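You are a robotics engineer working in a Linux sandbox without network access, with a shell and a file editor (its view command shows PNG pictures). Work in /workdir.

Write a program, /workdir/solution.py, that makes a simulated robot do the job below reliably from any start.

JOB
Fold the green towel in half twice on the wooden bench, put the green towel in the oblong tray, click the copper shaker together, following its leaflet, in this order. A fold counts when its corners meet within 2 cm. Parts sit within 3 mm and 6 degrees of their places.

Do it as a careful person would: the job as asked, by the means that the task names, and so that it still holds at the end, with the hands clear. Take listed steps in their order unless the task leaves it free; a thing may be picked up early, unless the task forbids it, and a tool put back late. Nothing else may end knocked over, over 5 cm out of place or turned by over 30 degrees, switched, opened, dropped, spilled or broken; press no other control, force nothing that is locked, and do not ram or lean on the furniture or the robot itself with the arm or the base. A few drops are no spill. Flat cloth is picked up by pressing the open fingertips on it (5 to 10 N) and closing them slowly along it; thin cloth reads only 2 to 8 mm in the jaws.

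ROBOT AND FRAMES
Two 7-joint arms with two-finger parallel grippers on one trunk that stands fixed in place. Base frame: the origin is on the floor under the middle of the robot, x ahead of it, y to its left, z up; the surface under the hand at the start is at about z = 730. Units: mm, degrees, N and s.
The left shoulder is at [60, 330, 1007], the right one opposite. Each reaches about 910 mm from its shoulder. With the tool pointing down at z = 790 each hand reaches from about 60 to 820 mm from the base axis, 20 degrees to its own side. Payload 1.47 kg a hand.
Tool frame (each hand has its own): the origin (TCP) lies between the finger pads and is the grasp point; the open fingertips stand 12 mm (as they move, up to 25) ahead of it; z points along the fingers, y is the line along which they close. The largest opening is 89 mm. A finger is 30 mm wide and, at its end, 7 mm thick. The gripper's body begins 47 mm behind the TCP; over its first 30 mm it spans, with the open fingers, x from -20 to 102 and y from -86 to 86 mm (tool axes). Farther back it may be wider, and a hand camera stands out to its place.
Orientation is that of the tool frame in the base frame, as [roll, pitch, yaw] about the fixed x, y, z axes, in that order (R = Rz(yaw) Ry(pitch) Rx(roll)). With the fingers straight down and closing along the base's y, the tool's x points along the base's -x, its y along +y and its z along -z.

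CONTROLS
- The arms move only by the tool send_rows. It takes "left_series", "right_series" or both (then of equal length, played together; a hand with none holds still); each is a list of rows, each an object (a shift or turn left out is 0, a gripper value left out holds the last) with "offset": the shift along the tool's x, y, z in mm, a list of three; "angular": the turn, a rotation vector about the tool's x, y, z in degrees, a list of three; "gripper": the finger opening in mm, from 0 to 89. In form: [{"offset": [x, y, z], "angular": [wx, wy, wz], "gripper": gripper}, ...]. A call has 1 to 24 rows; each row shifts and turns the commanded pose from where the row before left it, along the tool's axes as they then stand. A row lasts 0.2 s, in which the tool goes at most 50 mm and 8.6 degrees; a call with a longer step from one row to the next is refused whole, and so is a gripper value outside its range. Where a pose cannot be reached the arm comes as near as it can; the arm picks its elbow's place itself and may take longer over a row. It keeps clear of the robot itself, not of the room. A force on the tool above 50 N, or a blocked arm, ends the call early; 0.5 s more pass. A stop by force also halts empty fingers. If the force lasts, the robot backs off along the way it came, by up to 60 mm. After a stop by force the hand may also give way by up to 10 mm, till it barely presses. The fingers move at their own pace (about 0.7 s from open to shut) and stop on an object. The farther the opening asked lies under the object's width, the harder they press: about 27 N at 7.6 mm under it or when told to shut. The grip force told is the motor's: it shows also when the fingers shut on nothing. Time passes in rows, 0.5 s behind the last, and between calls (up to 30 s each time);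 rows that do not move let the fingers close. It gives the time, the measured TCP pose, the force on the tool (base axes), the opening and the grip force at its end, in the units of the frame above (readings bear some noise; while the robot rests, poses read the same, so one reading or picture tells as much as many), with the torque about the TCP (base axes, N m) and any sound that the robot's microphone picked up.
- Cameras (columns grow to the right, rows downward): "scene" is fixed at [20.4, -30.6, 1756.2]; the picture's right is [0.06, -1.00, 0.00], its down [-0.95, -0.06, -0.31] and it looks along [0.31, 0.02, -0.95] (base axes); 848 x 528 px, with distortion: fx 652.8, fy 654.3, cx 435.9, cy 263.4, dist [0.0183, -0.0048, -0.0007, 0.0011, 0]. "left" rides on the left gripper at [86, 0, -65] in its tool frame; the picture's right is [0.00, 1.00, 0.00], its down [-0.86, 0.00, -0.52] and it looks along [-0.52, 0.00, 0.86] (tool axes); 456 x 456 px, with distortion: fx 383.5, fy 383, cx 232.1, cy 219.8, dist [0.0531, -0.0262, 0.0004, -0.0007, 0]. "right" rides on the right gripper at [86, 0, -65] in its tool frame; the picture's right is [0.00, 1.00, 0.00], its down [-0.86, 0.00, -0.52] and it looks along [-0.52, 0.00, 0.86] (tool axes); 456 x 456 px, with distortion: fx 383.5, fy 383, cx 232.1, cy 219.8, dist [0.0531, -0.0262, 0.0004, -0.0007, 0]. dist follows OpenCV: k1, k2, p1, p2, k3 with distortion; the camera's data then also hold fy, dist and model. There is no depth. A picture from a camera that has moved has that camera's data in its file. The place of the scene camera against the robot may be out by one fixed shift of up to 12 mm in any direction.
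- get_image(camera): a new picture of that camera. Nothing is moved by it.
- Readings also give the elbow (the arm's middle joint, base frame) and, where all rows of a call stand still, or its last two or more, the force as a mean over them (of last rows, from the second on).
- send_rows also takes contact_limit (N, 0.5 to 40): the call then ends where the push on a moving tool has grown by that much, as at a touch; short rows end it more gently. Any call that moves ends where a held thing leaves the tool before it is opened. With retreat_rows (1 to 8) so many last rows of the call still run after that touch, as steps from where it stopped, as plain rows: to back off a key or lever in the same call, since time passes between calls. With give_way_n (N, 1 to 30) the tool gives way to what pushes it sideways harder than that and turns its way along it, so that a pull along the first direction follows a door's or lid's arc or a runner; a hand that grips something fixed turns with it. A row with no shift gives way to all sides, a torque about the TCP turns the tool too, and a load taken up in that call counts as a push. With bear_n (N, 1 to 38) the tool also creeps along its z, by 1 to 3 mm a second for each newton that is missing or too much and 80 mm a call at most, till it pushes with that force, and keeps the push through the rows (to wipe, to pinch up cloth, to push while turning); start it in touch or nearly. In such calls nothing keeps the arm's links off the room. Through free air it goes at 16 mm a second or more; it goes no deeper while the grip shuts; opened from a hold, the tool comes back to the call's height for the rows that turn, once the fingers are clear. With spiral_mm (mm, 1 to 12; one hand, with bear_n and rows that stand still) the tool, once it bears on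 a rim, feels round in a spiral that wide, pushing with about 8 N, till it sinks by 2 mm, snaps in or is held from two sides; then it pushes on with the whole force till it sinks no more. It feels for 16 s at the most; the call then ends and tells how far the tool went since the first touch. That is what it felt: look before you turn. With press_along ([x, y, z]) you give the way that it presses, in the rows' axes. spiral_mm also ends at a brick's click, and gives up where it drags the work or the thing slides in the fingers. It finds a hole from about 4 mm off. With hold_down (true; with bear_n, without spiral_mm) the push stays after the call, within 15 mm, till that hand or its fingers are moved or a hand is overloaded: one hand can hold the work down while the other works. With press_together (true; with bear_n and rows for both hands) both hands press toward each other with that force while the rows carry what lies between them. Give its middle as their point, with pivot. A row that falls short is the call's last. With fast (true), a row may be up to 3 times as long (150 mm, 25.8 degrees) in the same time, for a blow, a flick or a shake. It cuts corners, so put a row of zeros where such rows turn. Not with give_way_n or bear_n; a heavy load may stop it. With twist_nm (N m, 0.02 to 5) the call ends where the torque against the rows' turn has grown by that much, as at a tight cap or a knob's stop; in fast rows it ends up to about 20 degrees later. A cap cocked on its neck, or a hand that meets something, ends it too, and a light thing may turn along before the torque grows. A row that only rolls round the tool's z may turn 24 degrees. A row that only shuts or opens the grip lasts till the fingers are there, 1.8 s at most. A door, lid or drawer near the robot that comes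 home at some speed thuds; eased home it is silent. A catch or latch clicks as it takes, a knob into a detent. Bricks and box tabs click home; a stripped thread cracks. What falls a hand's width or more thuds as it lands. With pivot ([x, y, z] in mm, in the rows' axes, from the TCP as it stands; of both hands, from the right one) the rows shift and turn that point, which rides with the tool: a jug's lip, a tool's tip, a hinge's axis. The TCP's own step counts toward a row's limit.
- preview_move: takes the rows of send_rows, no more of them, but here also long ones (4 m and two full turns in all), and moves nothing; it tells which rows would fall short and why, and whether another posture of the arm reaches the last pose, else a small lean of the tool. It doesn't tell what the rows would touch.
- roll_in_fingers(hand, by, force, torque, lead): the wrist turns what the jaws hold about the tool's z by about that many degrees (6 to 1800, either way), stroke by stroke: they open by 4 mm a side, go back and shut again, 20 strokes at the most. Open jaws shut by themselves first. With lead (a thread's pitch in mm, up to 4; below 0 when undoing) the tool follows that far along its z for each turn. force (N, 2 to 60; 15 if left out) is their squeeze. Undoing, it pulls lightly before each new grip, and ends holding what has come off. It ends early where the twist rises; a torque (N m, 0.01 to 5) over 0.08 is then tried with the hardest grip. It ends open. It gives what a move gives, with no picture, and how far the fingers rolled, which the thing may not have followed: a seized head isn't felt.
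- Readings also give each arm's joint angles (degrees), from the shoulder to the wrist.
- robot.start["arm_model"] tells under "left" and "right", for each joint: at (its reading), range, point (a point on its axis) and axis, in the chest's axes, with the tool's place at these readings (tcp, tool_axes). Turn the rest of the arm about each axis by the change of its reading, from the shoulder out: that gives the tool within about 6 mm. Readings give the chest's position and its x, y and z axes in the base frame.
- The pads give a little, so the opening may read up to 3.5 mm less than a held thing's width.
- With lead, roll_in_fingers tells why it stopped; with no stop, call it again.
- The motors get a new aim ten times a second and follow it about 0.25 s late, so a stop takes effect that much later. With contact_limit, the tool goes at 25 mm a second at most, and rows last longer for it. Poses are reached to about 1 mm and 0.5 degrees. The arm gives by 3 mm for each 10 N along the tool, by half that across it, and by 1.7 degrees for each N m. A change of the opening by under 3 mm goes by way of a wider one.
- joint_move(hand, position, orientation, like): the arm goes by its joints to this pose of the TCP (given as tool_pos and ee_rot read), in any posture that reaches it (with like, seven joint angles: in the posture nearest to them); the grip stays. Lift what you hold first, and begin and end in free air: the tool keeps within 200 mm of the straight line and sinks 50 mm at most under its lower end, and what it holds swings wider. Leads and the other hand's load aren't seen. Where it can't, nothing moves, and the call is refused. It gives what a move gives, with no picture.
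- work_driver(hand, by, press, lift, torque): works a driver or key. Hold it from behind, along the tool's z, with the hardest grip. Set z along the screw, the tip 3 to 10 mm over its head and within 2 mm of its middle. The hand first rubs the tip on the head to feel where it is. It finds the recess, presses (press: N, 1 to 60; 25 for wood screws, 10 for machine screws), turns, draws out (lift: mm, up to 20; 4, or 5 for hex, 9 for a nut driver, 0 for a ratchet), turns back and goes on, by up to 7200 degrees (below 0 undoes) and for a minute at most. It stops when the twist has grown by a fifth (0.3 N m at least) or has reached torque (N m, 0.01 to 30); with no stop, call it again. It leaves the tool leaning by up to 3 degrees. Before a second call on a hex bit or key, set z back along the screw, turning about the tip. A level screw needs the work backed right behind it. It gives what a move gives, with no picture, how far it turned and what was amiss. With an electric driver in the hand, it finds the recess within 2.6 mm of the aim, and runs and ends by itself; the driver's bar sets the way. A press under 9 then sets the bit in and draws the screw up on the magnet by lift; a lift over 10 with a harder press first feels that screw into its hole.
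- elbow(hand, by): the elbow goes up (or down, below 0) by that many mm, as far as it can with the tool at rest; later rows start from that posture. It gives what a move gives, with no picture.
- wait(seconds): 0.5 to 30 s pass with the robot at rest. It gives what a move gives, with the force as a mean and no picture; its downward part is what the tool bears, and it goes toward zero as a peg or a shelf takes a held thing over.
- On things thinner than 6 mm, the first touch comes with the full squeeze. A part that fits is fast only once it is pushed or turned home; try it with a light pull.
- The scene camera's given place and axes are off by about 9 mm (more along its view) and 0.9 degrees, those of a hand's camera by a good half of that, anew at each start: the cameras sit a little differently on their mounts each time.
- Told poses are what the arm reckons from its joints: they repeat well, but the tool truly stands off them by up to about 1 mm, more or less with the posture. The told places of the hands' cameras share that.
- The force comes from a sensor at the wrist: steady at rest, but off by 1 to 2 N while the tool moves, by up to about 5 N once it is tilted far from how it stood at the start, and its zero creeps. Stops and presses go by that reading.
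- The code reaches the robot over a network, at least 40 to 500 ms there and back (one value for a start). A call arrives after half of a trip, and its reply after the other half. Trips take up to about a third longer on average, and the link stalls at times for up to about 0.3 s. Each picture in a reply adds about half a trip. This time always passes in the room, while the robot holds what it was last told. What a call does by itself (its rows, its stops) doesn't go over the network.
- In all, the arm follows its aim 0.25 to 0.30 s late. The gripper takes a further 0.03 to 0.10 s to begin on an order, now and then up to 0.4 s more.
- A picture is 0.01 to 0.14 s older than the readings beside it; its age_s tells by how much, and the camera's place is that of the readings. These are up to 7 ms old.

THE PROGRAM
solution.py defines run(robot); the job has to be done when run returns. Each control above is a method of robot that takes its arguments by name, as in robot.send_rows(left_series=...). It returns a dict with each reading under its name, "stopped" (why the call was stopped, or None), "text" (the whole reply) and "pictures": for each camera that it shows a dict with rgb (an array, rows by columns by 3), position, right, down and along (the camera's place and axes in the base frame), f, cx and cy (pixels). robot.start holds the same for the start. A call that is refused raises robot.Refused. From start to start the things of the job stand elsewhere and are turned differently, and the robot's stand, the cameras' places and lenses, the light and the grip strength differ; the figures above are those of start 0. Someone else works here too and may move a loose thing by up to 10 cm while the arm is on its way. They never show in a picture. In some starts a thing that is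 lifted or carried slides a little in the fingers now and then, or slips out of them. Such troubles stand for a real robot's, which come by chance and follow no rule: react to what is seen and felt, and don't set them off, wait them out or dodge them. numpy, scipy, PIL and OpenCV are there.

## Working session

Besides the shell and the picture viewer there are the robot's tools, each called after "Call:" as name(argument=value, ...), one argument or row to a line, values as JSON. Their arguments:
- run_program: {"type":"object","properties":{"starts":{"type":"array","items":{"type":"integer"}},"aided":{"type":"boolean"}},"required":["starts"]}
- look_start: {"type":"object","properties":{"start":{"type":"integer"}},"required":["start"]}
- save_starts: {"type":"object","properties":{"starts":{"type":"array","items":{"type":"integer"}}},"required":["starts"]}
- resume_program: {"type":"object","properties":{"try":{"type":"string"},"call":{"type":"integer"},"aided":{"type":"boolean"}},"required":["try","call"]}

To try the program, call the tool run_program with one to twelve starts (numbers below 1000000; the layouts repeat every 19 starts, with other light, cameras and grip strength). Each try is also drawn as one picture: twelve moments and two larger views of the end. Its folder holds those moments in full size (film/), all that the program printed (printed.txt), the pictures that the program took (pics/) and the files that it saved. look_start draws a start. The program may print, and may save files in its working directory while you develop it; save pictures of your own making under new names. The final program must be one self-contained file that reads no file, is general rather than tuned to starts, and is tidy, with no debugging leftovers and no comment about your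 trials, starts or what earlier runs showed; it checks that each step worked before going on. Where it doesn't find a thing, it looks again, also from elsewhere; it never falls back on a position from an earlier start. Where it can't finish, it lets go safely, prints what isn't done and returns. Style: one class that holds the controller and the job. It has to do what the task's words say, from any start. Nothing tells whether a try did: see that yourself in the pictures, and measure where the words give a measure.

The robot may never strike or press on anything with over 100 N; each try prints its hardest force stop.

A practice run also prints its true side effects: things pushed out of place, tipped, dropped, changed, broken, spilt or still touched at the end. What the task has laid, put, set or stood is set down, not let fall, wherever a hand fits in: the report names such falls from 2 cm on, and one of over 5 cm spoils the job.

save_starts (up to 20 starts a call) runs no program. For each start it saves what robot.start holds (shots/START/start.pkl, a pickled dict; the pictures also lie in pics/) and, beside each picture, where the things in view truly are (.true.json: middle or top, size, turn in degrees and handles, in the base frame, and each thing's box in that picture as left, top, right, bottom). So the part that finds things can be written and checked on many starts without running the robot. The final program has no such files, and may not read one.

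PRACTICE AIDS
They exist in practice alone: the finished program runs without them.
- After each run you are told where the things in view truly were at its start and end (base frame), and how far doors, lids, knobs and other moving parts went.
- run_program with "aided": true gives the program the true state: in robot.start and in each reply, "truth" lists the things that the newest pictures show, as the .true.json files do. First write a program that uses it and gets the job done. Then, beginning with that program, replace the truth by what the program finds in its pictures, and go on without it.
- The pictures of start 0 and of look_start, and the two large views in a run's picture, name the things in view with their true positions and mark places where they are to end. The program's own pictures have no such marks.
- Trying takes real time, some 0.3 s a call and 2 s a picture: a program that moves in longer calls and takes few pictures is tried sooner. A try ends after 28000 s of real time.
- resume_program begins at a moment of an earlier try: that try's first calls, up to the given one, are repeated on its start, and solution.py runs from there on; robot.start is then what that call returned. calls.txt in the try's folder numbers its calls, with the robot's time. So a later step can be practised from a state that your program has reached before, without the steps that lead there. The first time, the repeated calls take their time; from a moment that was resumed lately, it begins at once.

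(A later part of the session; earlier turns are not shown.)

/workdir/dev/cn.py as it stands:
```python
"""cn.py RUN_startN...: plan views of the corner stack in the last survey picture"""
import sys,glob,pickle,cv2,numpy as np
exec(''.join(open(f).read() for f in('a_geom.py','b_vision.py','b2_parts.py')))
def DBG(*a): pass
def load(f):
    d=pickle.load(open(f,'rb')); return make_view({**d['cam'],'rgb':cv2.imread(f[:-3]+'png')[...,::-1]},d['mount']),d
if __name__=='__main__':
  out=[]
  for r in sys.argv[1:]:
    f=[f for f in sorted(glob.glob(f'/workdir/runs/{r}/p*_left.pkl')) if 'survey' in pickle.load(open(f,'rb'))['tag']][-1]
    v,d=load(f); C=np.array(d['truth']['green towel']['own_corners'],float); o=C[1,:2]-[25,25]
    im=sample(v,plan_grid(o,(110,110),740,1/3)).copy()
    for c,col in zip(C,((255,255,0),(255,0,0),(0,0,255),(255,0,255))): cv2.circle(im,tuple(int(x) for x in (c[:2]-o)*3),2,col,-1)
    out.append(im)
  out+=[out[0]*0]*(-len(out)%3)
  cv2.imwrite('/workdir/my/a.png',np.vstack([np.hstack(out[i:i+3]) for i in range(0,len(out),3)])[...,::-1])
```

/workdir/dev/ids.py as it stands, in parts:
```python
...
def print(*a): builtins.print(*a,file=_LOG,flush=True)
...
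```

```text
truly, at the end (base frame, mm): green towel middle [542.0, 356.0, 741.0], its own corners [[439.0, 291.0, 737.0], [442.0, 293.0, 735.0], [446.0, 289.0, 743.0], [439.0, 290.0, 739.0]], 24% lying open; wooden bench top [649.0, -251.0, 730.0], turned 90.0 degrees; tray top [541.0, 354.0, 734.0], turned -89.0 degrees; shaker boot middle [502.0, -355.0, 739.0], turned -80.0 degrees; shaker tin middle [503.0, -355.0, 778.0], turned 80.0 degrees; shaker dome middle [503.0, -355.0, 833.0], turned -63.0 degrees; shaker cap middle [503.0, -355.0, 853.0], turned -177.0 degrees; blue box right front ear middle [412.0, -504.0, 731.0], turned to -0.0 degrees (shut 90.0, open 0.0); blue box right side middle [412.0, -616.0, 731.0], turned to 0.0 degrees (shut 90.0, open 0.0); ring handle middle [505.0, 580.0, 760.0], turned 90.0 degrees; blue box wall top middle [528.0, -478.0, 731.0], turned to -0.0 degrees (shut 90.0, open 0.0); blue box inner wall middle [528.0, -451.0, 731.0], turned to 0.0 degrees (shut 90.0, open 0.0); blue box front wall middle [528.0, -506.0, 731.0], turned to -0.0 degrees (shut 90.0, open 0.0); oblong tray middle [541.0, 354.0, 740.0], turned -89.0 degrees; blue box middle [528.0, -616.0, 731.0], turned 180.0 degrees; blue box right back ear middle [413.0, -727.0, 731.0], turned to 0.0 degrees (shut 90.0, open 0.0)
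truly, parts that move: blue box right front ear turns from 90 (shut) to 0 (open) degrees: -0 at the start, -0 to -0 on the way, -0 at the end; blue box inner wall turns from 90 (shut) to 0 (open) degrees: 0 at the start, 0 to 0 on the way, 0 at the end; blue box wall top turns from 90 (shut) to 0 (open) degrees: -0 at the start, -0 to -0 on the way, -0 at the end; blue box front wall turns from 90 (shut) to 0 (open) degrees: -0 at the start, -0 to -0 on the way, -0 at the end; blue box right side turns from 90 (shut) to 0 (open) degrees: 0 at the start, 0 to 0 on the way, 0 at the end; blue box right back ear turns from 90 (shut) to 0 (open) degrees: 0 at the start, 0 to 0 on the way, 0 at the end; blue box left front ear turns from 90 (shut) to 0 (open) degrees: -0 at the start, -0 to -0 on the way, -0 at the end

start 135: the program ran to its end; ended at 388 s after 218 calls; force stops 0; side effects: none; picture: runs/110_start135/film.png
truly, at the start (base frame, mm): green towel middle [505.0, 29.0, 731.0], its own corners [[663.0, 244.0, 731.0], [362.0, 247.0, 731.0], [354.0, -176.0, 731.0], [654.0, -179.0, 732.0]], 100% lying open; wooden bench top [599.0, -251.0, 730.0], turned 90.0 degrees; shaker boot middle [463.0, -249.0, 739.0], turned -140.0 degrees; shaker tin middle [456.0, -364.0, 774.0], turned 99.0 degrees; strainer middle [349.0, -268.0, 737.0], turned 23.0 degrees; shaker dome middle [591.0, -318.0, 751.0], turned -44.0 degrees; shaker cap middle [616.0, -224.0, 739.0], turned 118.0 degrees; blue box inner wall middle [478.0, -451.0, 731.0], turned to 0.0 degrees (shut 90.0, open 0.0); blue box wall top middle [478.0, -478.0, 731.0], turned to -0.0 degrees (shut 90.0, open 0.0); brandy middle [662.0, -429.0, 739.0], turned -90.0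 degrees; blue box front wall middle [478.0, -505.0, 731.0], turned to -0.0 degrees (shut 90.0, open 0.0); blue box left front ear middle [594.0, -504.0, 731.0], turned to -0.0 degrees (shut 90.0, open 0.0); blue box right front ear middle [363.0, -504.0, 731.0], turned to -0.0 degrees (shut 90.0, open 0.0); curacao middle [662.0, -534.0, 739.0], turned -90.0 degrees; shaker leaflet middle [781.0, -152.0, 863.0], turned -90.0 degrees; blue box middle [478.0, -616.0, 731.0], turned -180.0 degrees
truly, at the end (base frame, mm): green towel middle [501.0, 371.0, 741.0], its own corners [[394.0, 311.0, 737.0], [399.0, 311.0, 735.0], [400.0, 312.0, 743.0], [393.0, 307.0, 738.0]], 25% lying open; wooden bench top [599.0, -251.0, 730.0], turned 90.0 degrees; tray top [499.0, 364.0, 734.0], turned -93.0 degrees; shaker boot middle [466.0, -248.0, 739.0], turned -139.0 degrees; shaker tin middle [467.0, -248.0, 778.0], turned 99.0 degrees; shaker dome middle [467.0, -248.0, 833.0], turned -45.0 degrees; shaker cap middle [467.0, -248.0, 853.0], turned 118.0 degrees; blue box right front ear middle [363.0, -504.0, 731.0], turned to -0.0 degrees (shut 90.0, open 0.0); ring handle middle [455.0, 580.0, 760.0], turned 90.0 degrees; blue box right side middle [363.0, -616.0, 731.0], turned to 0.0 degrees (shut 90.0, open 0.0); blue box wall top middle [478.0, -478.0, 731.0], turned to -0.0 degrees (shut 90.0, open 0.0); blue box inner wall middle [478.0, -451.0, 731.0], turned to 0.0 degrees (shut 90.0, open 0.0); blue box front wall middle [478.0, -505.0, 731.0], turned to -0.0 degrees (shut 90.0, open 0.0); oblong tray middle [499.0, 364.0, 740.0], turned -93.0 degrees; blue box middle [478.0, -616.0, 731.0], turned -180.0 degrees; green shot cup middle [540.0, 580.0, 758.0], turned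 90.0 degrees
truly, parts that move: blue box inner wall turns from 90 (shut) to 0 (open) degrees: 0 at the start, 0 to 0 on the way, 0 at the end; blue box wall top turns from 90 (shut) to 0 (open) degrees: -0 at the start, -0 to -0 on the way, -0 at the end; blue box front wall turns from 90 (shut) to 0 (open) degrees: -0 at the start, -0 to -0 on the way, -0 at the end; blue box left front ear turns from 90 (shut) to 0 (open) degrees: -0 at the start, -0 to -0 on the way, -0 at the end; blue box right front ear turns from 90 (shut) to 0 (open) degrees: -0 at the start, -0 to -0 on the way, -0 at the end; blue box right side turns from 90 (shut) to 0 (open) degrees: 0 at the start, 0 to 0 on the way, 0 at the end; blue box right back ear turns from 90 (shut) to 0 (open) degrees: 0 at the start, 0 to 0 on the way, 0 at the end; blue box back wall turns from 90 (shut) to 0 (open) degrees: -0 at the start, -0 to -0 on the way, -0 at the end

start 136: the program ran to its end; ended at 483 s after 236 calls; force stops 0; side effects: none; picture: runs/110_start136/film.png
truly, at the start (base frame, mm): green towel middle [616.0, -54.0, 731.0], its own corners [[773.0, 161.0, 731.0], [473.0, 163.0, 731.0], [466.0, -259.0, 731.0], [765.0, -261.0, 732.0]], 100% lying open; wooden bench top [699.0, -351.0, 730.0], turned 90.0 degrees; shaker boot middle [609.0, -368.0, 739.0], turned -37.0 degrees; shaker tin middle [680.0, -458.0, 774.0], turned 104.0 degrees; strainer middle [471.0, -418.0, 737.0], turned 136.0 degrees; shaker dome middle [703.0, -371.0, 751.0], turned 80.0 degrees; shaker cap middle [550.0, -462.0, 739.0], turned 114.0 degrees; blue box right side middle [463.0, -716.0, 731.0], turned to 0.0 degrees (shut 90.0, open 0.0); blue box right front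 ear middle [463.0, -604.0, 731.0], turned to -0.0 degrees (shut 90.0, open 0.0); blue box right back ear middle [463.0, -826.0, 731.0], turned to 0.0 degrees (shut 90.0, open 0.0); oblong tray middle [644.0, 276.0, 740.0], turned -91.0 degrees; blue box right lid wing middle [473.0, -936.0, 731.0], turned to 0.0 degrees (shut 90.0, open 0.0); blue box middle [578.0, -716.0, 731.0], turned -180.0 degrees; blue box front wall middle [578.0, -605.0, 731.0], turned to -0.0 degrees (shut 90.0, open 0.0); blue box wall top middle [578.0, -578.0, 731.0], turned to -0.0 degrees (shut 90.0, open 0.0); blue box back wall middle [578.0, -827.0, 731.0], turned to -0.0 degrees (shut 90.0, open 0.0)
truly, at the end (base frame, mm): green towel middle [641.0, 265.0, 739.0], its own corners [[532.0, 201.0, 737.0], [538.0, 201.0, 735.0], [544.0, 205.0, 744.0], [535.0, 195.0, 739.0]], 26% lying open; wooden bench top [699.0, -351.0, 730.0], turned 90.0 degrees; tray top [644.0, 276.0, 734.0], turned -91.0 degrees; shaker boot middle [613.0, -368.0, 739.0], turned -36.0 degrees; shaker tin middle [614.0, -368.0, 778.0], turned 102.0 degrees; shaker dome middle [614.0, -368.0, 833.0], turned 79.0 degrees; shaker cap middle [614.0, -368.0, 853.0], turned 114.0 degrees; blue box right front ear middle [463.0, -604.0, 731.0], turned to -0.0 degrees (shut 90.0, open 0.0); ring handle middle [555.0, 480.0, 760.0], turned 90.0 degrees; cover ring middle [555.0, 555.0, 736.0], turned 90.0 degrees; foot collar middle [555.0, 630.0, 745.0], turned 90.0 degrees; blue box inner wall middle [578.0, -551.0, 731.0], turned to 0.0 degrees (shut 90.0, open 0.0); blue box right side middle [463.0, -716.0, 731.0], turned to 0.0 degrees (shut 90.0, open 0.0); blue box wall top middle [578.0, -578.0, 731.0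], turned to -0.0 degrees (shut 90.0, open 0.0); blue box front wall middle [578.0, -605.0, 731.0], turned to -0.0 degrees (shut 90.0, open 0.0); green shot cup middle [640.0, 480.0, 758.0], turned 90.0 degrees
truly, parts that move: blue box right side turns from 90 (shut) to 0 (open) degrees: 0 at the start, 0 to 0 on the way, 0 at the end; blue box right front ear turns from 90 (shut) to 0 (open) degrees: -0 at the start, -0 to -0 on the way, -0 at the end; blue box right back ear turns from 90 (shut) to 0 (open) degrees: 0 at the start, 0 to 0 on the way, 0 at the end; blue box right lid wing turns from 90 (shut) to 0 (open) degrees: 0 at the start, 0 to 0 on the way, 0 at the end; blue box front wall turns from 90 (shut) to 0 (open) degrees: -0 at the start, -0 to -0 on the way, -0 at the end; blue box wall top turns from 90 (shut) to 0 (open) degrees: -0 at the start, -0 to -0 on the way, -0 at the end; blue box back wall turns from 90 (shut) to 0 (open) degrees: -0 at the start, -0 to -0 on the way, -0 at the end; blue box inner wall turns from 90 (shut) to 0 (open) degrees: 0 at the start, 0 to 0 on the way, 0 at the end
```

```bash
cd /workdir/dev; for d in ../runs/110_*; do echo "$d: $(cat $d/printed.txt | tr '\n' ' ' | cut -c1-200)"; done; ls ../runs/110_start131 ../runs/110_start131/film; cat pp.py
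python3 - <<'E'
import numpy as np
C={125:[[369.0, 359.0, 737.0], [372.0, 365.0, 735.0], [374.0, 351.0, 744.0], [367.0, 351.0, 737.0]],
126:[[522.0, 254.0, 737.0], [526.0, 255.0, 735.0], [527.0, 256.0, 743.0], [521.0, 254.0, 739.0]],
127:[[458.0, 265.0, 736.0], [458.0, 271.0, 735.0], [461.0, 262.0, 741.0], [452.0, 266.0, 739.0]],
128:[[389.0, 347.0, 736.0], [392.0, 345.0, 735.0], [399.0, 345.0, 742.0], [384.0, 348.0, 738.0]],
129:[[469.0, 307.0, 736.0], [474.0, 309.0, 735.0], [479.0, 305.0, 743.0], [472.0, 305.0, 740.0]],
130:[[446.0, 396.0, 737.0], [453.0, 397.0, 735.0], [453.0, 393.0, 743.0], [448.0, 391.0, 737.0]],
131:[[528.0, 267.0, 737.0], [530.0, 268.0, 735.0], [529.0, 264.0, 742.0], [524.0, 265.0, 739.0]],
132:[[410.0, 351.0, 737.0], [415.0, 351.0, 735.0], [421.0, 355.0, 741.0], [422.0, 348.0, 739.0]],
133:[[273.0, 312.0, 737.0], [276.0, 313.0, 735.0], [276.0, 313.0, 743.0], [269.0, 311.0, 738.0]],
134:[[439.0, 291.0, 737.0], [442.0, 293.0, 735.0], [446.0, 289.0, 743.0], [439.0, 290.0, 739.0]],
135:[[394.0, 311.0, 737.0], [399.0, 311.0, 735.0], [400.0, 312.0, 743.0], [393.0, 307.0, 738.0]],
136:[[532.0, 201.0, 737.0], [538.0, 201.0, 735.0], [544.0, 205.0, 744.0], [535.0, 195.0, 739.0]]}
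for k,c in C.items():
    c=np.array(c); print(k, round(max(np.linalg.norm(a-b) for a in c for b in c),1),end=' | ')
E
```

```text
../runs/110_start125: 
../runs/110_start126: 
../runs/110_start127: 
../runs/110_start128: 
../runs/110_start129: 
../runs/110_start130: 
../runs/110_start131: 
../runs/110_start132: 
../runs/110_start133: 
../runs/110_start134: 
../runs/110_start135: 
../runs/110_start136: 
../runs/110_start131:
calls.txt
film
film.png
pics
printed.txt
solution.py

../runs/110_start131/film:
00_0s.png
01_24s.png
02_50s.png
03_90s.png
04_118s.png
05_142s.png
06_172s.png
07_216s.png
08_275s.png
09_387s.png
10_484s.png
11_577s.png
"""pp.py RUN_startN:pic...: plan views (300 mm) round the towel from a final run's pics/"""
import sys,json
exec(open('cn.py').read().split("if __name__")[0])
out=[]
for a in sys.argv[1:]:
    r,n=a.split(':'); f=glob.glob(f'/workdir/runs/{r}/pics/{int(n):03d}_*.json')[0]
    v=make_view({**json.load(open(f)),'rgb':cv2.imread(f[:-4]+'png')[...,::-1]})
    t=see_towel(v,on_plane(v,[v.matrix[:2,2]],732)[0],span=900,scale=2); S=300 if np.ptp(t.outline,axis=0).max()<290 else 480
    im=sample(v,plan_grid(t.middle-S/2,(S,S),736,S/380))[:380,:380].copy(); cv2.putText(im,a[9:],(5,15),0,.5,(0,0,255)); out.append(im)
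out+=[out[0]*0]*(-len(out)%4)
cv2.imwrite('/workdir/my/a.png',np.vstack([np.hstack(out[i:i+4]) for i in range(0,len(out),4)])[...,::-1])
125 16.8 | 126 8.1 | 127 11.2 | 128 15.8 | 129 12.4 | 130 9.7 | 131 8.1 | 132 12.5 | 133 8.8 | 134 9.8 | 135 9.9 | 136 14.5 | 
```

View /workdir/runs/110_start131/film.png

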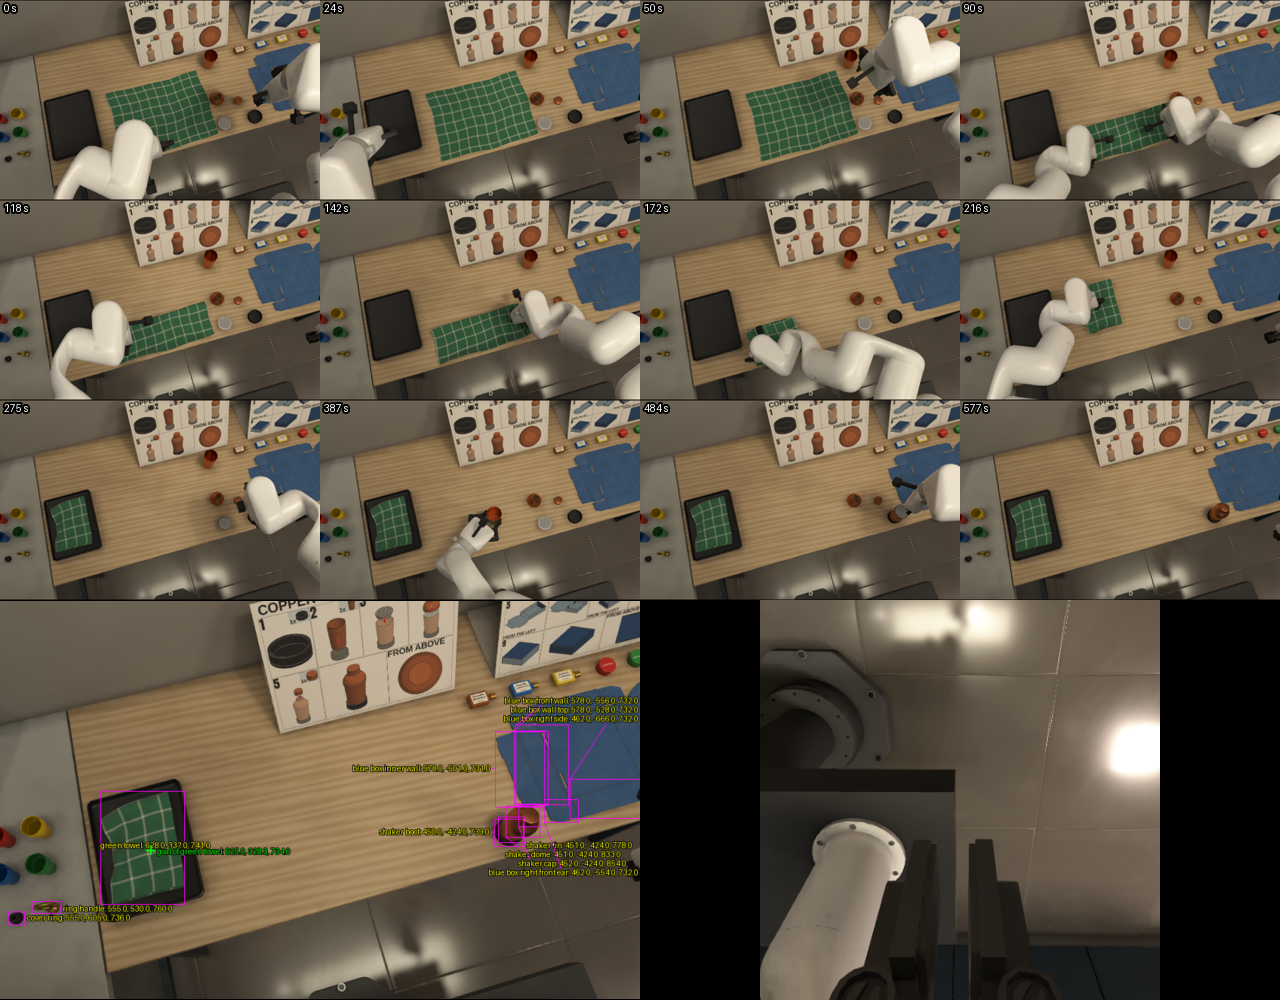

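```bash
cd /workdir; grep -n "finding the towel and the tray\|def even_up" solution.py; sed -n 1,420p solution.py
```

```text
652:    # ------------------------------------------------------------ finding the towel and the tray
981:    def even_up(self, towel, flat):
"""Fold the towel twice, lay it in the tray and click the shaker together.

Lengths are in mm and angles in degrees, in the robot's base frame. A pose is the vector
[x, y, z, heading, tilt x, tilt y]: the heading is the way the hand camera stands out, and the
tilt is a rotation vector that leans the fingers away from straight down.
"""
from collections import namedtuple
from types import SimpleNamespace

import cv2
import numpy as np
from scipy.optimize import least_squares
from scipy.spatial import cKDTree
from scipy.spatial.transform import Rotation

HANDS = ("left", "right")
SIDE = {"left": 1, "right": -1}
OTHER = {"left": "right", "right": "left"}
BENCH_Z = 730.0
LAYER = 1.5
CLOTH_Z = BENCH_Z + LAYER
REACH = 718.0
OPEN = 89.0
CLEAR = 185.0
CAMERA_PLACE = np.array([86.0, 0.0, -65.0])
CAMERA_SLANT = 31.2
HAND_BOXES = [[(-22, -86, -120), (22, 86, -42)], [(0, -32, -110), (104, 32, -47)], [(-46, -46, -300), (46, 46, -80)]]
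RAISE = 72.0
MOUNT_SPREAD = np.array([5.0, 5.0, 8.0, 0.5, 0.5, 0.5])
FOLD_SLACK = 26.0
ARCH = np.linspace(0.0, 1.0, 16)
# The pinches tried in turn on the end of the once folded towel: depth, lane, tilt, greatest thickness in the jaws.
END_PINCHES = ((41, 66, 0.5, 9.3), (43, 72, 0.5, 9.3), (40, 60, 0.5, 14), (47, 66, 2.0, 14))
# The pinches tried in turn on the long fold of the twice folded towel: depth, lane, least thickness in the jaws.
FOLD_PINCHES = ((68, -5, 5.3), (73, -9, 3.8), (75, 0, 3.8), (64, -8, 3.8))
TRAY_SIZE = np.array([268.0, 203.0])
TRAY_CORNER = 14.0
TRAY_FLOOR_Z = BENCH_Z + 4.0
TRAY_RIM_Z = BENCH_Z + 20.0

# The shaker's parts in the leaflet's order. rings: radius and height of the circles that make the outline;
# lip: those of its sharpest edge, across which the colour `mix` rises outward; seat: the foot's height in
# the finished shaker; hold: how far above the foot the fingertips end; rests: the tilts at which it can lie
# with another outline than upright; marked: whether its top has dark marks, if only they tell it from its foot.
Part = namedtuple("Part", "name colour size rings lip mix seat hold snaps rests marked", defaults=(False, (), None))
PARTS = (
    Part("boot", "black", 58, rings=[(29, 0), (29, 18)], lip=[(29, 0), (29, 18)], mix=(1, 1, 1),
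         seat=0.0, hold=4.0),
    Part("tin", "copper", 58, rings=[(22.5, 0), (29, 88)], lip=[(27.5, 88)], mix=(1, 0, 0),
         seat=4.0, hold=60.0, rests=(86, 180)),
    Part("strainer", "pale", 58, rings=[(25, 0), (29, 13.5)], lip=[(29, 13)], mix=(1, 0, -1),
         seat=80.0, hold=7.0, marked=True),
    Part("dome", "copper", 63, rings=[(31.5, 0), (31, 12), (25, 25), (14, 43)], lip=[(11.5, 43)], mix=(1, 0, -1),
         seat=81.5, hold=2.5, snaps=True, rests=(118, 180)),
    Part("cap", "copper", 34, rings=[(17, 0), (16.5, 19)], lip=[(17, 0), (16.5, 18)], mix=(0, 1, 1),
         seat=113.0, hold=5.0, snaps=True, rests=(91,), marked=False),
)


# ---------------------------------------------------------------- geometry

def wrap(angle, period=360.0):
    return (angle + period / 2) % period - period / 2


def bearing(v):
    return float(np.degrees(np.arctan2(v[1], v[0])))


def direction(angle):
    return np.array([np.cos(np.radians(angle)), np.sin(np.radians(angle))])


def across(v):
    return np.array([-v[1], v[0]])


def unit(v):
    return np.asarray(v, float) / np.linalg.norm(v)


def distance(a, b):
    return float(np.hypot(a[0] - b[0], a[1] - b[1]))


def pose(xy, z, heading, tilt=(0.0, 0.0)):
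    return np.array([xy[0], xy[1], z, heading, tilt[0], tilt[1]], float)


def shifted(p, xy=(0.0, 0.0), z=0.0):
    return p + np.array([xy[0], xy[1], z, 0.0, 0.0, 0.0])


def lean(toward, angle):
    """The tilt that points the fingers by `angle` toward the bearing `toward`."""
    return -across(direction(toward)) * angle


def axes(p):
    upright = Rotation.from_euler("xz", [180.0, p[3]], degrees=True)
    return (Rotation.from_rotvec([p[4], p[5], 0.0], degrees=True) * upright).as_matrix()


def tips(opening):
    """How far the fingertips stand ahead of the TCP; they swing forward as the jaws shut."""
    return float(np.sqrt(55.0 ** 2 - (opening / 2 - 9.5) ** 2) - 30.0)


def view_pose(target, height, heading, slant=0.0):
    """The pose from which the hand camera, `height` above the bench, looks at `target`."""
    p = pose((0, 0), 0, heading, lean(heading, CAMERA_SLANT - slant))
    camera = np.append(target[:2] + direction(heading) * height * np.tan(np.radians(slant)), BENCH_Z + height)
    p[:3] = camera - axes(p) @ CAMERA_PLACE
    return p


def circle(count):
    return direction(np.arange(count) * 360.0 / count).T


def room(p, opening, points):
    """The least distance of these points from the hand at this pose; below 0 inside it."""
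    boxes = np.array([[(-15, -opening / 2 - 14, -40), (15, opening / 2 + 14, tips(opening))]] + HAND_BOXES)
    local = ((points - p[:3]) @ axes(p))[:, None]
    return float(np.maximum(boxes[:, 0] - local, local - boxes[:, 1]).max(-1).min(initial=1000.0))

# ---------------------------------------------------------------- cameras

def make_view(picture, mount=np.zeros(6)):
    """A picture with its camera model; `mount` corrects the camera's place and turn."""
    told = Rotation.from_matrix(np.array([picture[k] for k in ("right", "down", "along")], float).T)
    return SimpleNamespace(
        rgb=np.ascontiguousarray(picture["rgb"]),
        matrix=np.array([[picture["f"], 0, picture["cx"]],
                         [0, picture.get("fy", picture["f"]), picture["cy"]], [0, 0, 1.0]]),
        dist=np.array(picture.get("dist", np.zeros(5)), float),
        position=np.array(picture["position"], float) + told.apply(mount[:3]),
        frame=(told * Rotation.from_rotvec(mount[3:], degrees=True)).as_matrix())


def at_height(xy, z):
    xy = np.asarray(xy, float)
    return np.concatenate([xy, np.full(xy.shape[:-1] + (1,), float(z))], -1)


def project(view, points):
    local = (points - view.position) @ view.frame
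    depth = np.maximum(local[..., 2], 1.0)
    x, y = np.clip(local[..., 0] / depth, -1.3, 1.3), np.clip(local[..., 1] / depth, -1.3, 1.3)
    k1, k2, p1, p2, k3 = view.dist
    r2 = x * x + y * y
    gain = 1 + r2 * (k1 + r2 * (k2 + r2 * k3))
    u = x * gain + 2 * p1 * x * y + p2 * (r2 + 2 * x * x)
    v = y * gain + 2 * p2 * x * y + p1 * (r2 + 2 * y * y)
    return np.stack([u, v], -1) * np.diag(view.matrix)[:2] + view.matrix[:2, 2]


def in_view(view, pixels):
    return ((pixels > 4) & (pixels < np.array(view.rgb.shape[1::-1]) - 5)).all(-1)


def on_plane(view, pixels, z):
    flat = cv2.undistortPoints(np.asarray(pixels, float).reshape(-1, 1, 2), view.matrix, view.dist)[:, 0]
    rays = at_height(flat, 1.0) @ view.frame.T
    return view.position[:2] + rays[:, :2] * ((z - view.position[2]) / rays[:, 2])[:, None]


def sample(view, points, image=None):
    pixels = project(view, points).astype(np.float32)
    return cv2.remap(view.rgb if image is None else image, pixels, None, cv2.INTER_LINEAR)


def plan_grid(origin, size, z, scale=1.0):
    """The points of a plan view at height z: x along the columns, y along the rows."""
    x, y = np.meshgrid(origin[0] + np.arange(0, size[0], scale), origin[1] + np.arange(0, size[1], scale))
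    return at_height(np.dstack([x, y]), z)


def disc(radius):
    return cv2.getStructuringElement(cv2.MORPH_ELLIPSE, (2 * radius + 1, 2 * radius + 1))


def chroma(rgb, blur=1.0):
    """Log ratios of red to green and of green to blue, and the log brightness."""
    log = np.log(cv2.GaussianBlur(rgb.astype(np.float32), (0, 0), blur) + 6.0)
    return log[..., 0] - log[..., 1], log[..., 1] - log[..., 2], log.mean(-1)


def largest_blob(mask):
    outlines = cv2.findContours(mask.astype(np.uint8), cv2.RETR_EXTERNAL, cv2.CHAIN_APPROX_NONE)[0]
    blob = np.zeros(mask.shape, np.uint8)
    if outlines:
        cv2.drawContours(blob, [max(outlines, key=cv2.contourArea)], -1, 1, -1)
    return blob


def peak(three):
    """Where the parabola through three samples has its top, from the middle one."""
    a, b, c = three
    return float(0.5 * (a - c) / min(a - 2 * b + c, -1e-9))


def rough_mount(pictures, middle):
    """The mount correction under which the towel's outline is the same in all pictures."""
    outlines = []
    for view in map(make_view, pictures):
        towel = see_towel(view, middle)
        if towel is None:
            return np.zeros(6)
        pixels = project(view, at_height(towel.outline, CLOTH_Z))
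        outlines.append(pixels[in_view(view, pixels)])

    def strays(m):
        lines = [on_plane(make_view(picture, m), pixels, CLOTH_Z) for picture, pixels in zip(pictures, outlines)]
        return np.append(cKDTree(lines[0]).query(np.concatenate(lines[1:])[::8])[0], 2 * m / MOUNT_SPREAD)

    return least_squares(strays, np.zeros(6), loss="cauchy", f_scale=3.0, x_scale=MOUNT_SPREAD, max_nfev=40).x


def fit_mount(pictures, middle):
    """The mount correction under which the towel's checks fall on the same places in all pictures."""
    origin, size, half = np.asarray(middle) - 300.0, 600, 16
    grid = plan_grid(origin, (size, size), CLOTH_Z)
    mount = rough_mount(pictures, middle)
    for search in (12, 5):
        views = [make_view(picture, mount) for picture in pictures]
        plans = [sample(view, grid) for view in views]
        insides = [cv2.erode(towel_mask(plan), disc(half + 3)) for plan in plans]
        greys = [cv2.GaussianBlur(plan[..., 0].astype(np.float32), (0, 0), 1.0) for plan in plans]
        marks = cv2.goodFeaturesToTrack(greys[0], 80, 0.1, 25, mask=insides[0], blockSize=15)
        if marks is None:
            return None
        pairs, wide = [], half + search
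        for k in range(1, len(views)):
            found = []
            for u, v in marks[:, 0].astype(int):
                if not insides[k][v, u] or min(u, v) < wide or max(u, v) >= size - wide:
                    continue
                score = cv2.matchTemplate(greys[k][v - wide:v + wide + 1, u - wide:u + wide + 1],
                                          greys[0][v - half:v + half + 1, u - half:u + half + 1],
                                          cv2.TM_CCOEFF_NORMED)
                _, best, _, (i, j) = cv2.minMaxLoc(score)
                if best > 0.8 and 0 < min(i, j) and max(i, j) < 2 * search:
                    found.append([[u, v], [u + i - search + peak(score[j, i - 1:i + 2]),
                                           v + j - search + peak(score[j - 1:j + 2, i])]])
            if len(found) < 6:
                return None
            points = at_height(origin + np.array(found), CLOTH_Z)
            pairs.append((pictures[k], project(views[0], points[:, 0]), project(views[k], points[:, 1])))

        def misfit(m):
            first = make_view(pictures[0], m)
            gaps = [on_plane(first, a, CLOTH_Z) - on_plane(make_view(picture, m), b, CLOTH_Z)
                    for picture, a, b in pairs]
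            return np.append(np.concatenate(gaps), m / MOUNT_SPREAD)

        mount = least_squares(misfit, mount, loss="soft_l1").x
    return mount if np.median(np.abs(misfit(mount))) < 1.0 else None


# ---------------------------------------------------------------- seeing the towel and the tray

def towel_mask(plan, scale=1.0):
    red, yellow, light = chroma(plan, 0.8)
    green = cv2.morphologyEx(((red < -0.2) & (yellow > 0.08)).astype(np.uint8), cv2.MORPH_OPEN, disc(1))
    reach = max(2, round(7 / scale))
    body = largest_blob(cv2.morphologyEx(green, cv2.MORPH_CLOSE, disc(reach)))
    near = cv2.dilate(body, disc(reach))
    around = (cv2.dilate(near, disc(2 * reach)) > near) & (yellow > 0.15)
    if not around.any():
        return body
    wood, cloth = np.median(red[around]), np.median(red[(green & body) > 0])
    dyed = (red < (wood + cloth) / 2 + 0.05) & (yellow > 0.05)
    stripe = (red < wood - 0.13) & (yellow > 0.05) & (light > np.median(light[body > 0]))
    mask = cv2.morphologyEx(((dyed | stripe) & (near > 0)).astype(np.uint8) | body, cv2.MORPH_CLOSE, disc(2))
    return largest_blob(cv2.morphologyEx(mask, cv2.MORPH_OPEN, disc(2)))


def see_towel(view, middle, z=CLOTH_Z, span=640, scale=1.0):
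    """The towel's outline and axes around `middle`, or None. `sides`: the lengths of the left, right and near side."""
    origin = np.asarray(middle[:2], float) - span / 2
    mask = towel_mask(sample(view, plan_grid(origin, (span, span), z, scale)), scale)
    if mask.mean() < 1 / 150:
        return None
    outline = cv2.findContours(mask, cv2.RETR_EXTERNAL, cv2.CHAIN_APPROX_NONE)[0][0][:, 0] * scale + origin
    centre, _, turn = cv2.minAreaRect(outline.astype(np.float32))
    towel = SimpleNamespace(
        view=view, outline=outline, middle=np.array(centre), ahead=direction(wrap(turn, 90)),
        whole=bool(in_view(view, project(view, at_height(outline, z))).all()))
    towel.left = across(towel.ahead)
    towel.left = unit(sum(side * corner(towel, end, side) for end in (1, -1) for side in (1, -1)))
    towel.ahead = -across(towel.left)
    towel.sides = np.array([distance(corner(towel, 1, side), corner(towel, -1, side)) for side in (1, -1)]
                           + [distance(corner(towel, -1, 1), corner(towel, -1, -1))])
    return towel


def corner(towel, end, side):
    """The far (end 1) or near (-1), left (side 1) or right (-1) corner of the outline."""
    return towel.outline[np.argmax(towel.outline @ (end * towel.ahead + side * towel.left))]


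def edge_point(towel, point, outward):
    """`point` moved along `outward` onto the towel's edge, as wide as a finger sees it."""
    along, aside = (towel.outline - point) @ outward, (towel.outline - point) @ across(outward)
    lanes = [along[np.abs(aside - lane) < 1.5] for lane in range(-15, 16, 3)]
    reaches = [lane.max() for lane in lanes if len(lane)]
    return point + outward * np.percentile(reaches or [0.0], 75)


def weave(view, origin, first, second, size, z):
    """A plan of the towel's pattern, free of shading, that runs from `origin` along two directions."""
    steps = plan_grid((0, 0), size, 0.0)
    points = origin + steps[..., :1] * first + steps[..., 1:2] * second
    return chroma(sample(view, at_height(points, z)), 1.3)[0]


def see_top_corner(towel, flat, z):
    """The folded towel's uppermost corner, and the way from it out to the near and right edges of the lower layers.

    That corner is known by the pattern that it showed on the `flat` towel, and is sought within one repeat of it.
    """
    pattern = weave(flat.view, corner(flat, -1, -1) + 4 * (flat.left + flat.ahead), flat.left, flat.ahead,
                    (88, 44), CLOTH_Z)
    close = towel.outline[np.linalg.norm(towel.outline - corner(towel, -1, -1), axis=1) < 25]
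    tip, matches = sum(way * (close @ way).min() for way in (towel.ahead, towel.left)), [(0.45, np.zeros(2))]
    for turn in range(-24, 25, 2):
        ahead = direction(bearing(towel.ahead) + turn)
        seen = weave(towel.view, tip - 3 * (ahead + across(ahead)), ahead, across(ahead), (126, 78), z)
        _, score, _, (u, v) = cv2.minMaxLoc(cv2.matchTemplate(seen, pattern, cv2.TM_CCOEFF_NORMED))
        matches.append((score - v / 200, (7 - u) * ahead + (7 - v) * across(ahead)))
    way = max(matches, key=lambda match: match[0])[1]
    return tip - way, way


# ---------------------------------------------------------------- seeing the shaker's parts

def ramp(value, low, high):
    return np.clip((value - low) / (high - low), 0.0, 1.0).astype(np.float32)


def colour_maps(view):
    """How much each pixel looks like each material, judged against the wood in the same picture."""
    red, yellow, light = chroma(view.rgb, 0.8)
    wood = (red > 0.03) & (red < 0.35) & (yellow > 0.18) & (yellow < 0.55) & (light > 3.9)
    if wood.mean() < 0.01:
        wood[:] = True
    red, yellow, light = (channel - np.median(channel[wood]) for channel in (red, yellow, light))
    grey = ramp(red + yellow, -0.13, -0.28) * ramp(red, -0.38, -0.3)
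    return {"copper": ramp(red, 0.08, 0.25),
            "black": ramp(light, -0.55, -0.85) * ramp(red, 0.2, 0.05) * ramp(red, -0.55, -0.4),
            "dyed": ramp(red, -0.3, -0.38),
            "pale": grey * ramp(light, -0.95, -0.7)}


def silhouette(view, rings, places, count=32):
    """Points on the outline of a thing at each of `places`, and the ways out from it, on the bench's plane.

    Each ring is level and has a radius, a height and perhaps an x and y shift from the thing's place.
    """
    normals = circle(count)
    radius, height, shifts = rings[:, 0], rings[:, 1], rings[:, 2:] if rings.shape[1] > 2 else 0.0
    zoom = (view.position[2] - BENCH_Z) / (view.position[2] - BENCH_Z - height)
    centres = view.position[:2] + (places[:, None] + shifts - view.position[:2]) * zoom[:, None]
    outermost = np.argmax(centres @ normals.T + (radius * zoom)[:, None], axis=1)
    rim = np.take_along_axis(centres, outermost[..., None], 1) + (radius * zoom)[outermost][..., None] * normals
    return rim, normals


def likeness(view, colour, rings, places):
    """For each place, how well the outline of these rings parts the given colour from others, from 0 to 1."""
    rim, normals = silhouette(view, rings, places)
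    inner, close, outer = (sample(view, at_height(rim + way * normals, BENCH_Z), colour) for way in (-3.5, -1.0, 2.5))
    core = sample(view, at_height((rim + rim.mean(1, keepdims=True)) / 2, BENCH_Z), colour)
    return np.maximum(np.maximum(inner, close) - outer, 0).mean(1) * (0.8 + 0.2 * core.mean(1))


def fit_lip(view, part, place, foot):
    """`place` moved so that the part's lip falls on its edge in the picture, and the share of it that does."""
    image = cv2.GaussianBlur(view.rgb.astype(np.float32) @ np.float32(part.mix), (0, 0), 0.7)
    rings, ways = np.add(part.lip, (0, foot)), np.arange(-4.0, 4.1, 0.25)
    for _ in range(3):
        rim, normals = silhouette(view, rings, place[None], 72)
        moved = silhouette(view, rings, place + np.eye(2), 72)[0]
        slopes = np.column_stack([*((moved - rim) * normals).sum(-1), np.ones(72)])
        profiles = sample(view, at_height(rim[0][:, None] + ways[:, None] * normals[:, None], BENCH_Z), image)
        rises = np.maximum(np.gradient(profiles, axis=1), 1e-3)
        weights = (rises / rises.max(1, keepdims=True)) ** 6
        edges = weights @ ways / weights.sum(1)
        trust = ramp(rises.max(1), 0.0, np.median(rises.max(1)) / 2)
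        fit = least_squares(lambda x: trust * (slopes @ x - edges), np.zeros(3), loss="cauchy", f_scale=0.4)
        place = place + fit.x[:2]
    return place, np.mean(trust * (np.abs(slopes @ fit.x - edges) < 0.8))


def outline_rings(part, stacked):
    """The rings of the part on the bench, or of all that has its colour once it tops the shaker."""
    if not stacked:
        return np.array(part.rings, float)
    below = PARTS[:PARTS.index(part) + 1]
    return np.concatenate([np.add(other.rings, (0, other.seat)) for other in below if other.colour == part.colour])


def see_parts(views, parts, top, around, span, least):
    """The places of those `parts` that stand upright within `span` of `around`; `top` tops the shaker."""
    colours = [colour_maps(view) for view in views]
    grid = plan_grid(np.asarray(around) - span, (2 * span, 2 * span), BENCH_Z, min(3.0, span / 12))
    found = {}
    for part in parts:
        rings = outline_rings(part, part == top)
        middles = grid + [0.0, 0.0, rings[-len(part.rings):, 1].mean()]
        likely = sum(sample(view, middles, cv2.blur(colour[part.colour], (61, 61)))
                     for view, colour in zip(views, colours)) > 0.05
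        for place in found.values():
            likely &= np.linalg.norm(grid[..., :2] - place, axis=2) > 25 + part.rings[0][0]
        places = grid[likely][:30000, :2]
        if len(places):
            scores = [likeness(view, colour[part.colour], rings, places) for view, colour in zip(views, colours)]
            scores = np.sort(scores, axis=0)[-2:].mean(0)
            if scores.max() > least:
```

```bash
cd /workdir; sed -n 420,652p solution.py
```

```text
            if scores.max() > least:
                found[part.name] = places[np.argmax(scores)]
    return found


def fallen_rings(part, tilt, toward):
    """The part as rings of no radius when its top is tipped by `tilt` toward a bearing; the last is its waist."""
    waist = min(part.hold + 4, part.rings[-1][1] / 2)
    points = [at_height(radius * circle(18), height - waist) for radius, height in part.rings] + [np.zeros((1, 3))]
    x, y, z = Rotation.from_euler("yz", [tilt, toward], degrees=True).apply(np.concatenate(points)).T
    return np.column_stack([0 * z, z - z.min(), x, y])


def waist_grasp(part, tilt, place, heading, pitch):
    """The pose, pitched toward its heading, whose fingertips hold the tipped part by its waist, clear of the bench."""
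    lowest = 8 * direction(pitch)[0] + 15 * abs(direction(pitch)[1]) + 2
    p = pose(place, BENCH_Z + max(fallen_rings(part, tilt, 0.0)[-1, 1], lowest), heading, lean(heading, pitch))
    p[:3] -= axes(p)[:, 2] * (tips(part.size) - 8)
    return p


def see_lie(views, part, around, span):
    """How the part most likely lies within `span` of `around`: (likeness, tilt, bearing of its top, x, y)."""
    colours = [colour_maps(view)[part.colour] for view in views]

    def best(places, tilts, bearings):
        choices = []
        for tilt in tilts:
            for toward in bearings if tilt % 180 else [0.0]:
                scores = [likeness(view, colour, fallen_rings(part, tilt, toward), places)
                          for view, colour in zip(views, colours)]
                scores = np.average(np.sort(scores, axis=0), axis=0, weights=[1, 3, 3])
                choices.append((scores.max(), tilt, toward, *places[np.argmax(scores)]))
        return max(choices)

    grid = plan_grid(np.asarray(around) - span, (2 * span, 2 * span), BENCH_Z + part.rings[-1][1] / 3, 3.0)
    filled = cv2.blur(sum(sample(view, grid, colour) for view, colour in zip(views, colours)), (7, 7)) > 1.4
    if not filled.any():
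        return 0.0, 0, 0.0, *around
    _, tilt, toward, *place = best(grid[filled][:30000, :2], (0,) + part.rests, np.arange(0.0, 360.0, 15.0))
    places = plan_grid(np.subtract(place, 4), (9, 9), 0.0)[..., :2].reshape(-1, 2)
    return best(places, [tilt], toward + np.arange(-12.0, 13.0, 3.0))


def is_marked(view, part, place):
    """Whether the part's upper face, seen from overhead, has narrow dark marks: holes, or the gap inside a rim."""
    grid = plan_grid(place - 40.0, (80, 80), BENCH_Z + part.rings[-1][1], 0.5)
    light = chroma(sample(view, grid))[2]
    face = np.linalg.norm(grid[..., :2] - place, axis=2) < 15.0
    dark = cv2.morphologyEx(light, cv2.MORPH_BLACKHAT, disc(6))[face]
    return bool(np.percentile(dark, 90) > 0.15)


def see_leaflet(view, around):
    """Points of the bench that the leaflet stands on or hides, beyond `around`."""
    grid = plan_grid(np.asarray(around) - [0.0, 350.0], (400, 700), BENCH_Z, 2.0)
    colours = colour_maps(view)
    paper = (sample(view, grid, colours["pale"] - cv2.dilate(colours["dyed"], disc(5))) > 0.3).astype(np.uint8)
    outlines = cv2.findContours(cv2.morphologyEx(paper, cv2.MORPH_OPEN, disc(1)), cv2.RETR_EXTERNAL,
                                cv2.CHAIN_APPROX_NONE)[0]
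    sheets = [line[:, 0] for line in outlines if cv2.contourArea(line) > 1500]
    return np.concatenate([np.zeros((0, 2))] + [grid[line[:, 1], line[:, 0], :2] for line in sheets])


def see_tray(view, around):
    """The tray's middle and axes, found by its dark rim, or None; `left` runs across it."""
    origin, scale, half = np.asarray(around) - 400.0, 2.0, 88
    colours = colour_maps(view)
    dark = sample(view, plan_grid(origin, (800, 800), TRAY_RIM_Z, scale), colours["black"] - 0.5)
    best = (0.0, 0.0, (0, 0))
    for turn in np.arange(-90.0, 90.0, 1.5):
        beyond = off_tray(SimpleNamespace(middle=np.zeros(2), ahead=direction(turn)),
                          plan_grid((-half * scale,) * 2, (2 * half * scale,) * 2, 0.0, scale)[..., :2])
        template = np.float32(-beyond * np.exp(-(beyond / 3.5) ** 2))
        _, score, _, place = cv2.minMaxLoc(cv2.matchTemplate(dark, template / template.clip(0).sum(), cv2.TM_CCORR))
        best = max(best, (score, turn, place))
    score, turn, place = best
    if score < 0.4:
        return None
    middle = origin + np.add(place, half) * scale
    return SimpleNamespace(middle=middle, ahead=direction(turn), left=direction(turn + 90))


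def off_tray(tray, points):
    """How far these points lie outside the tray's rim; below 0 inside it."""
    offsets = (points - tray.middle) @ np.column_stack([tray.ahead, across(tray.ahead)])
    over = np.abs(offsets) - TRAY_SIZE / 2 + TRAY_CORNER
    return np.linalg.norm(over.clip(0), axis=-1) + over.max(-1).clip(None, 0) - TRAY_CORNER


def see_bench_edge(towel):
    """The x at which the bench ends between the towel and the robot."""
    near = towel.outline[:, 0].min() - 5
    strip = sample(towel.view, plan_grid((near - 120, towel.middle[1] - 120), (120, 240), BENCH_Z))
    profile = np.log(np.median(strip, axis=0)[::-1] + 6.0)
    return near + 5 - np.argmax(np.append(np.abs(profile - profile[0]).max(1) > 0.25, True))

class Job:
    """The controller of both arms and the steps of the job."""

    def __init__(self, robot):
        self.robot = robot
        self.state = robot.start
        self.arm_model = robot.start["arm_model"]
        self.chest = np.array(robot.start["chest position"], float)
        self.shoulder = {hand: self.chest[:2] + self.arm_model[hand]["point"][0][:2] for hand in HANDS}
        self.mount = {camera: np.zeros(6) for camera in ("scene",) + HANDS}
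        self.tray = None
        self.places = {}
        self.leaflet = np.zeros((0, 2))
        self.snaps = 0
        self.left_to_do = ["folding the towel twice", "putting it in the tray", "clicking the shaker together"]

    # ------------------------------------------------------------ controller

    def call(self, control, **arguments):
        reply = getattr(self.robot, control)(**arguments)
        if "left_tool_pos" in reply:
            self.state = reply
        self.snaps += any(line.startswith("heard") and "snap" in line for line in reply["text"].splitlines())
        return reply

    def picture(self, camera):
        return self.call("get_image", camera=camera)["pictures"][camera]

    def look(self, camera):
        return make_view(self.picture(camera), self.mount[camera])

    def width(self, hand):
        return self.state[hand + "_grip_width"]

    def azimuth(self, hand, xy):
        return bearing(np.asarray(xy[:2]) - self.shoulder[hand])

    def unwound(self, hand, p):
        """The pose with its heading counted so that turning to it never crosses the wrist's end stop."""
        out = self.azimuth(hand, p)
        return pose(p, p[2], out + wrap(p[3] - out), p[4:])

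    def where(self, hand):
        turn = Rotation.from_euler("xyz", self.state[hand + "_ee_rot"], degrees=True)
        tilt = Rotation.align_vectors([turn.as_matrix()[:, 2]], [[0.0, 0.0, -1.0]])[0]
        place = self.state[hand + "_tool_pos"]
        heading = bearing((tilt.inv() * turn).as_matrix()[:, 0])
        return self.unwound(hand, pose(place, place[2], heading, tilt.as_rotvec(degrees=True)))

    def move(self, paths, step=45.0, turn=7.0, **options):
        """Take each hand through its list of (pose, opening), in step; False if that was cut short."""
        at = {hand: self.where(hand) for hand in paths}
        rows = {hand: [] for hand in paths}
        for points in zip(*paths.values()):
            goal = {hand: self.unwound(hand, p) for hand, (p, _) in zip(paths, points)}
            ways = [goal[hand] - at[hand] for hand in paths]
            count = 1 + int(max(max(np.linalg.norm(way[:3]) / step, np.linalg.norm(way[3:]) / turn) for way in ways))
            for hand, (_, opening) in zip(paths, points):
                stations = np.linspace(at[hand], goal[hand], count + 1)
                for a, b in zip(stations, stations[1:]):
                    row = {"offset": (axes(a).T @ (b - a)[:3]).tolist(),
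                           "angular": Rotation.from_matrix(axes(a).T @ axes(b)).as_rotvec(degrees=True).tolist()}
                    if opening is not None:
                        row["gripper"] = float(opening)
                    rows[hand].append(row)
            at = goal
        for first in range(0, max(map(len, rows.values())), 24):
            series = {hand + "_series": rows[hand][first:first + 24] for hand in rows}
            reply = self.call("send_rows", **series, **options)
            if reply["stopped"] or "out of reach" in reply["text"]:
                return False
        return True

    def posture(self, hand, p):
        """Joint angles that reach the pose with the elbow up, and by how much they miss it."""
        model = self.arm_model[hand]
        p = self.unwound(hand, p)
        out, wanted, sign = self.azimuth(hand, p), axes(p), np.sign(model["axis"][0][2])

        def miss(angles):
            tcp, frame = np.array(model["tcp"], float), np.array(model["tool_axes"], float).T
            for k in reversed(range(7)):
                turn = Rotation.from_rotvec(unit(model["axis"][k]) * (angles[k] - model["at"][k]), degrees=True)
                tcp, frame = model["point"][k] + turn.apply(tcp - model["point"][k]), turn.as_matrix() @ frame
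            return np.r_[self.chest + tcp - p[:3], 200 * (frame - wanted).ravel(), 0.05 * angles[2]]

        low, high = np.array(model["range"]).T
        guess = np.clip([sign * out, 0.0, 0.0, 100.0, 0.0, 70.0, -sign * (p[3] - out)], low + 1, high - 1)
        fit = least_squares(miss, guess, bounds=(low, high), max_nfev=30)
        return fit.x, float(np.linalg.norm(fit.fun[:-1]))

    def swing(self, hand, *choices):
        """Go through free air to the first of these poses that the arm can take; False if there is none."""
        for p in choices:
            angles, miss = self.posture(hand, p)
            if miss > 5.0:
                continue
            try:
                reply = self.call("joint_move", hand=hand, position=p[:3].tolist(), like=angles.tolist(),
                                  orientation=Rotation.from_matrix(axes(p)).as_euler("xyz", degrees=True).tolist())
            except self.robot.Refused:
                if self.move({hand: [(p, None)]}):
                    return True
            else:
                if not reply["stopped"]:
                    return True
        return False

    def rise(self, hands, height=220.0):
        """Lift these hands straight up to that height above the bench."""
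        for _ in range(2):
            low = {hand: self.where(hand) for hand in hands if self.where(hand)[2] < BENCH_Z + height - 8}
            if low:
                self.move({hand: [(pose(p, BENCH_Z + height, p[3], p[4:]), None)] for hand, p in low.items()})

    def grip(self, hands, opening):
        if any(abs(self.width(hand) - opening) > 3 for hand in hands):
            self.move({hand: [(self.where(hand), opening)] * 3 for hand in hands})

    def park(self, hand):
        self.rise([hand])
        place = pose(self.shoulder[hand] + [240.0, SIDE[hand] * 140.0], BENCH_Z + 320, 0.0)
        if np.abs(self.where(hand) - place).max() > 10:
            self.swing(hand, place)

    def view_from_above(self, hand, target, height, heading=0.0, slant=3.0):
        """Aim the hand camera at `target`, from another side if the arm cannot do it from this one."""
        self.rise([hand])
        self.grip([hand], OPEN)
        out = self.azimuth(hand, target)
        self.swing(hand, view_pose(target, height, heading, slant),
                   *(view_pose(target, height, out, other) for other in (0.0, 15.0, -15.0, -30.0)))
        return self.picture(hand)


    # ------------------------------------------------------------ finding the towel and the tray
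```

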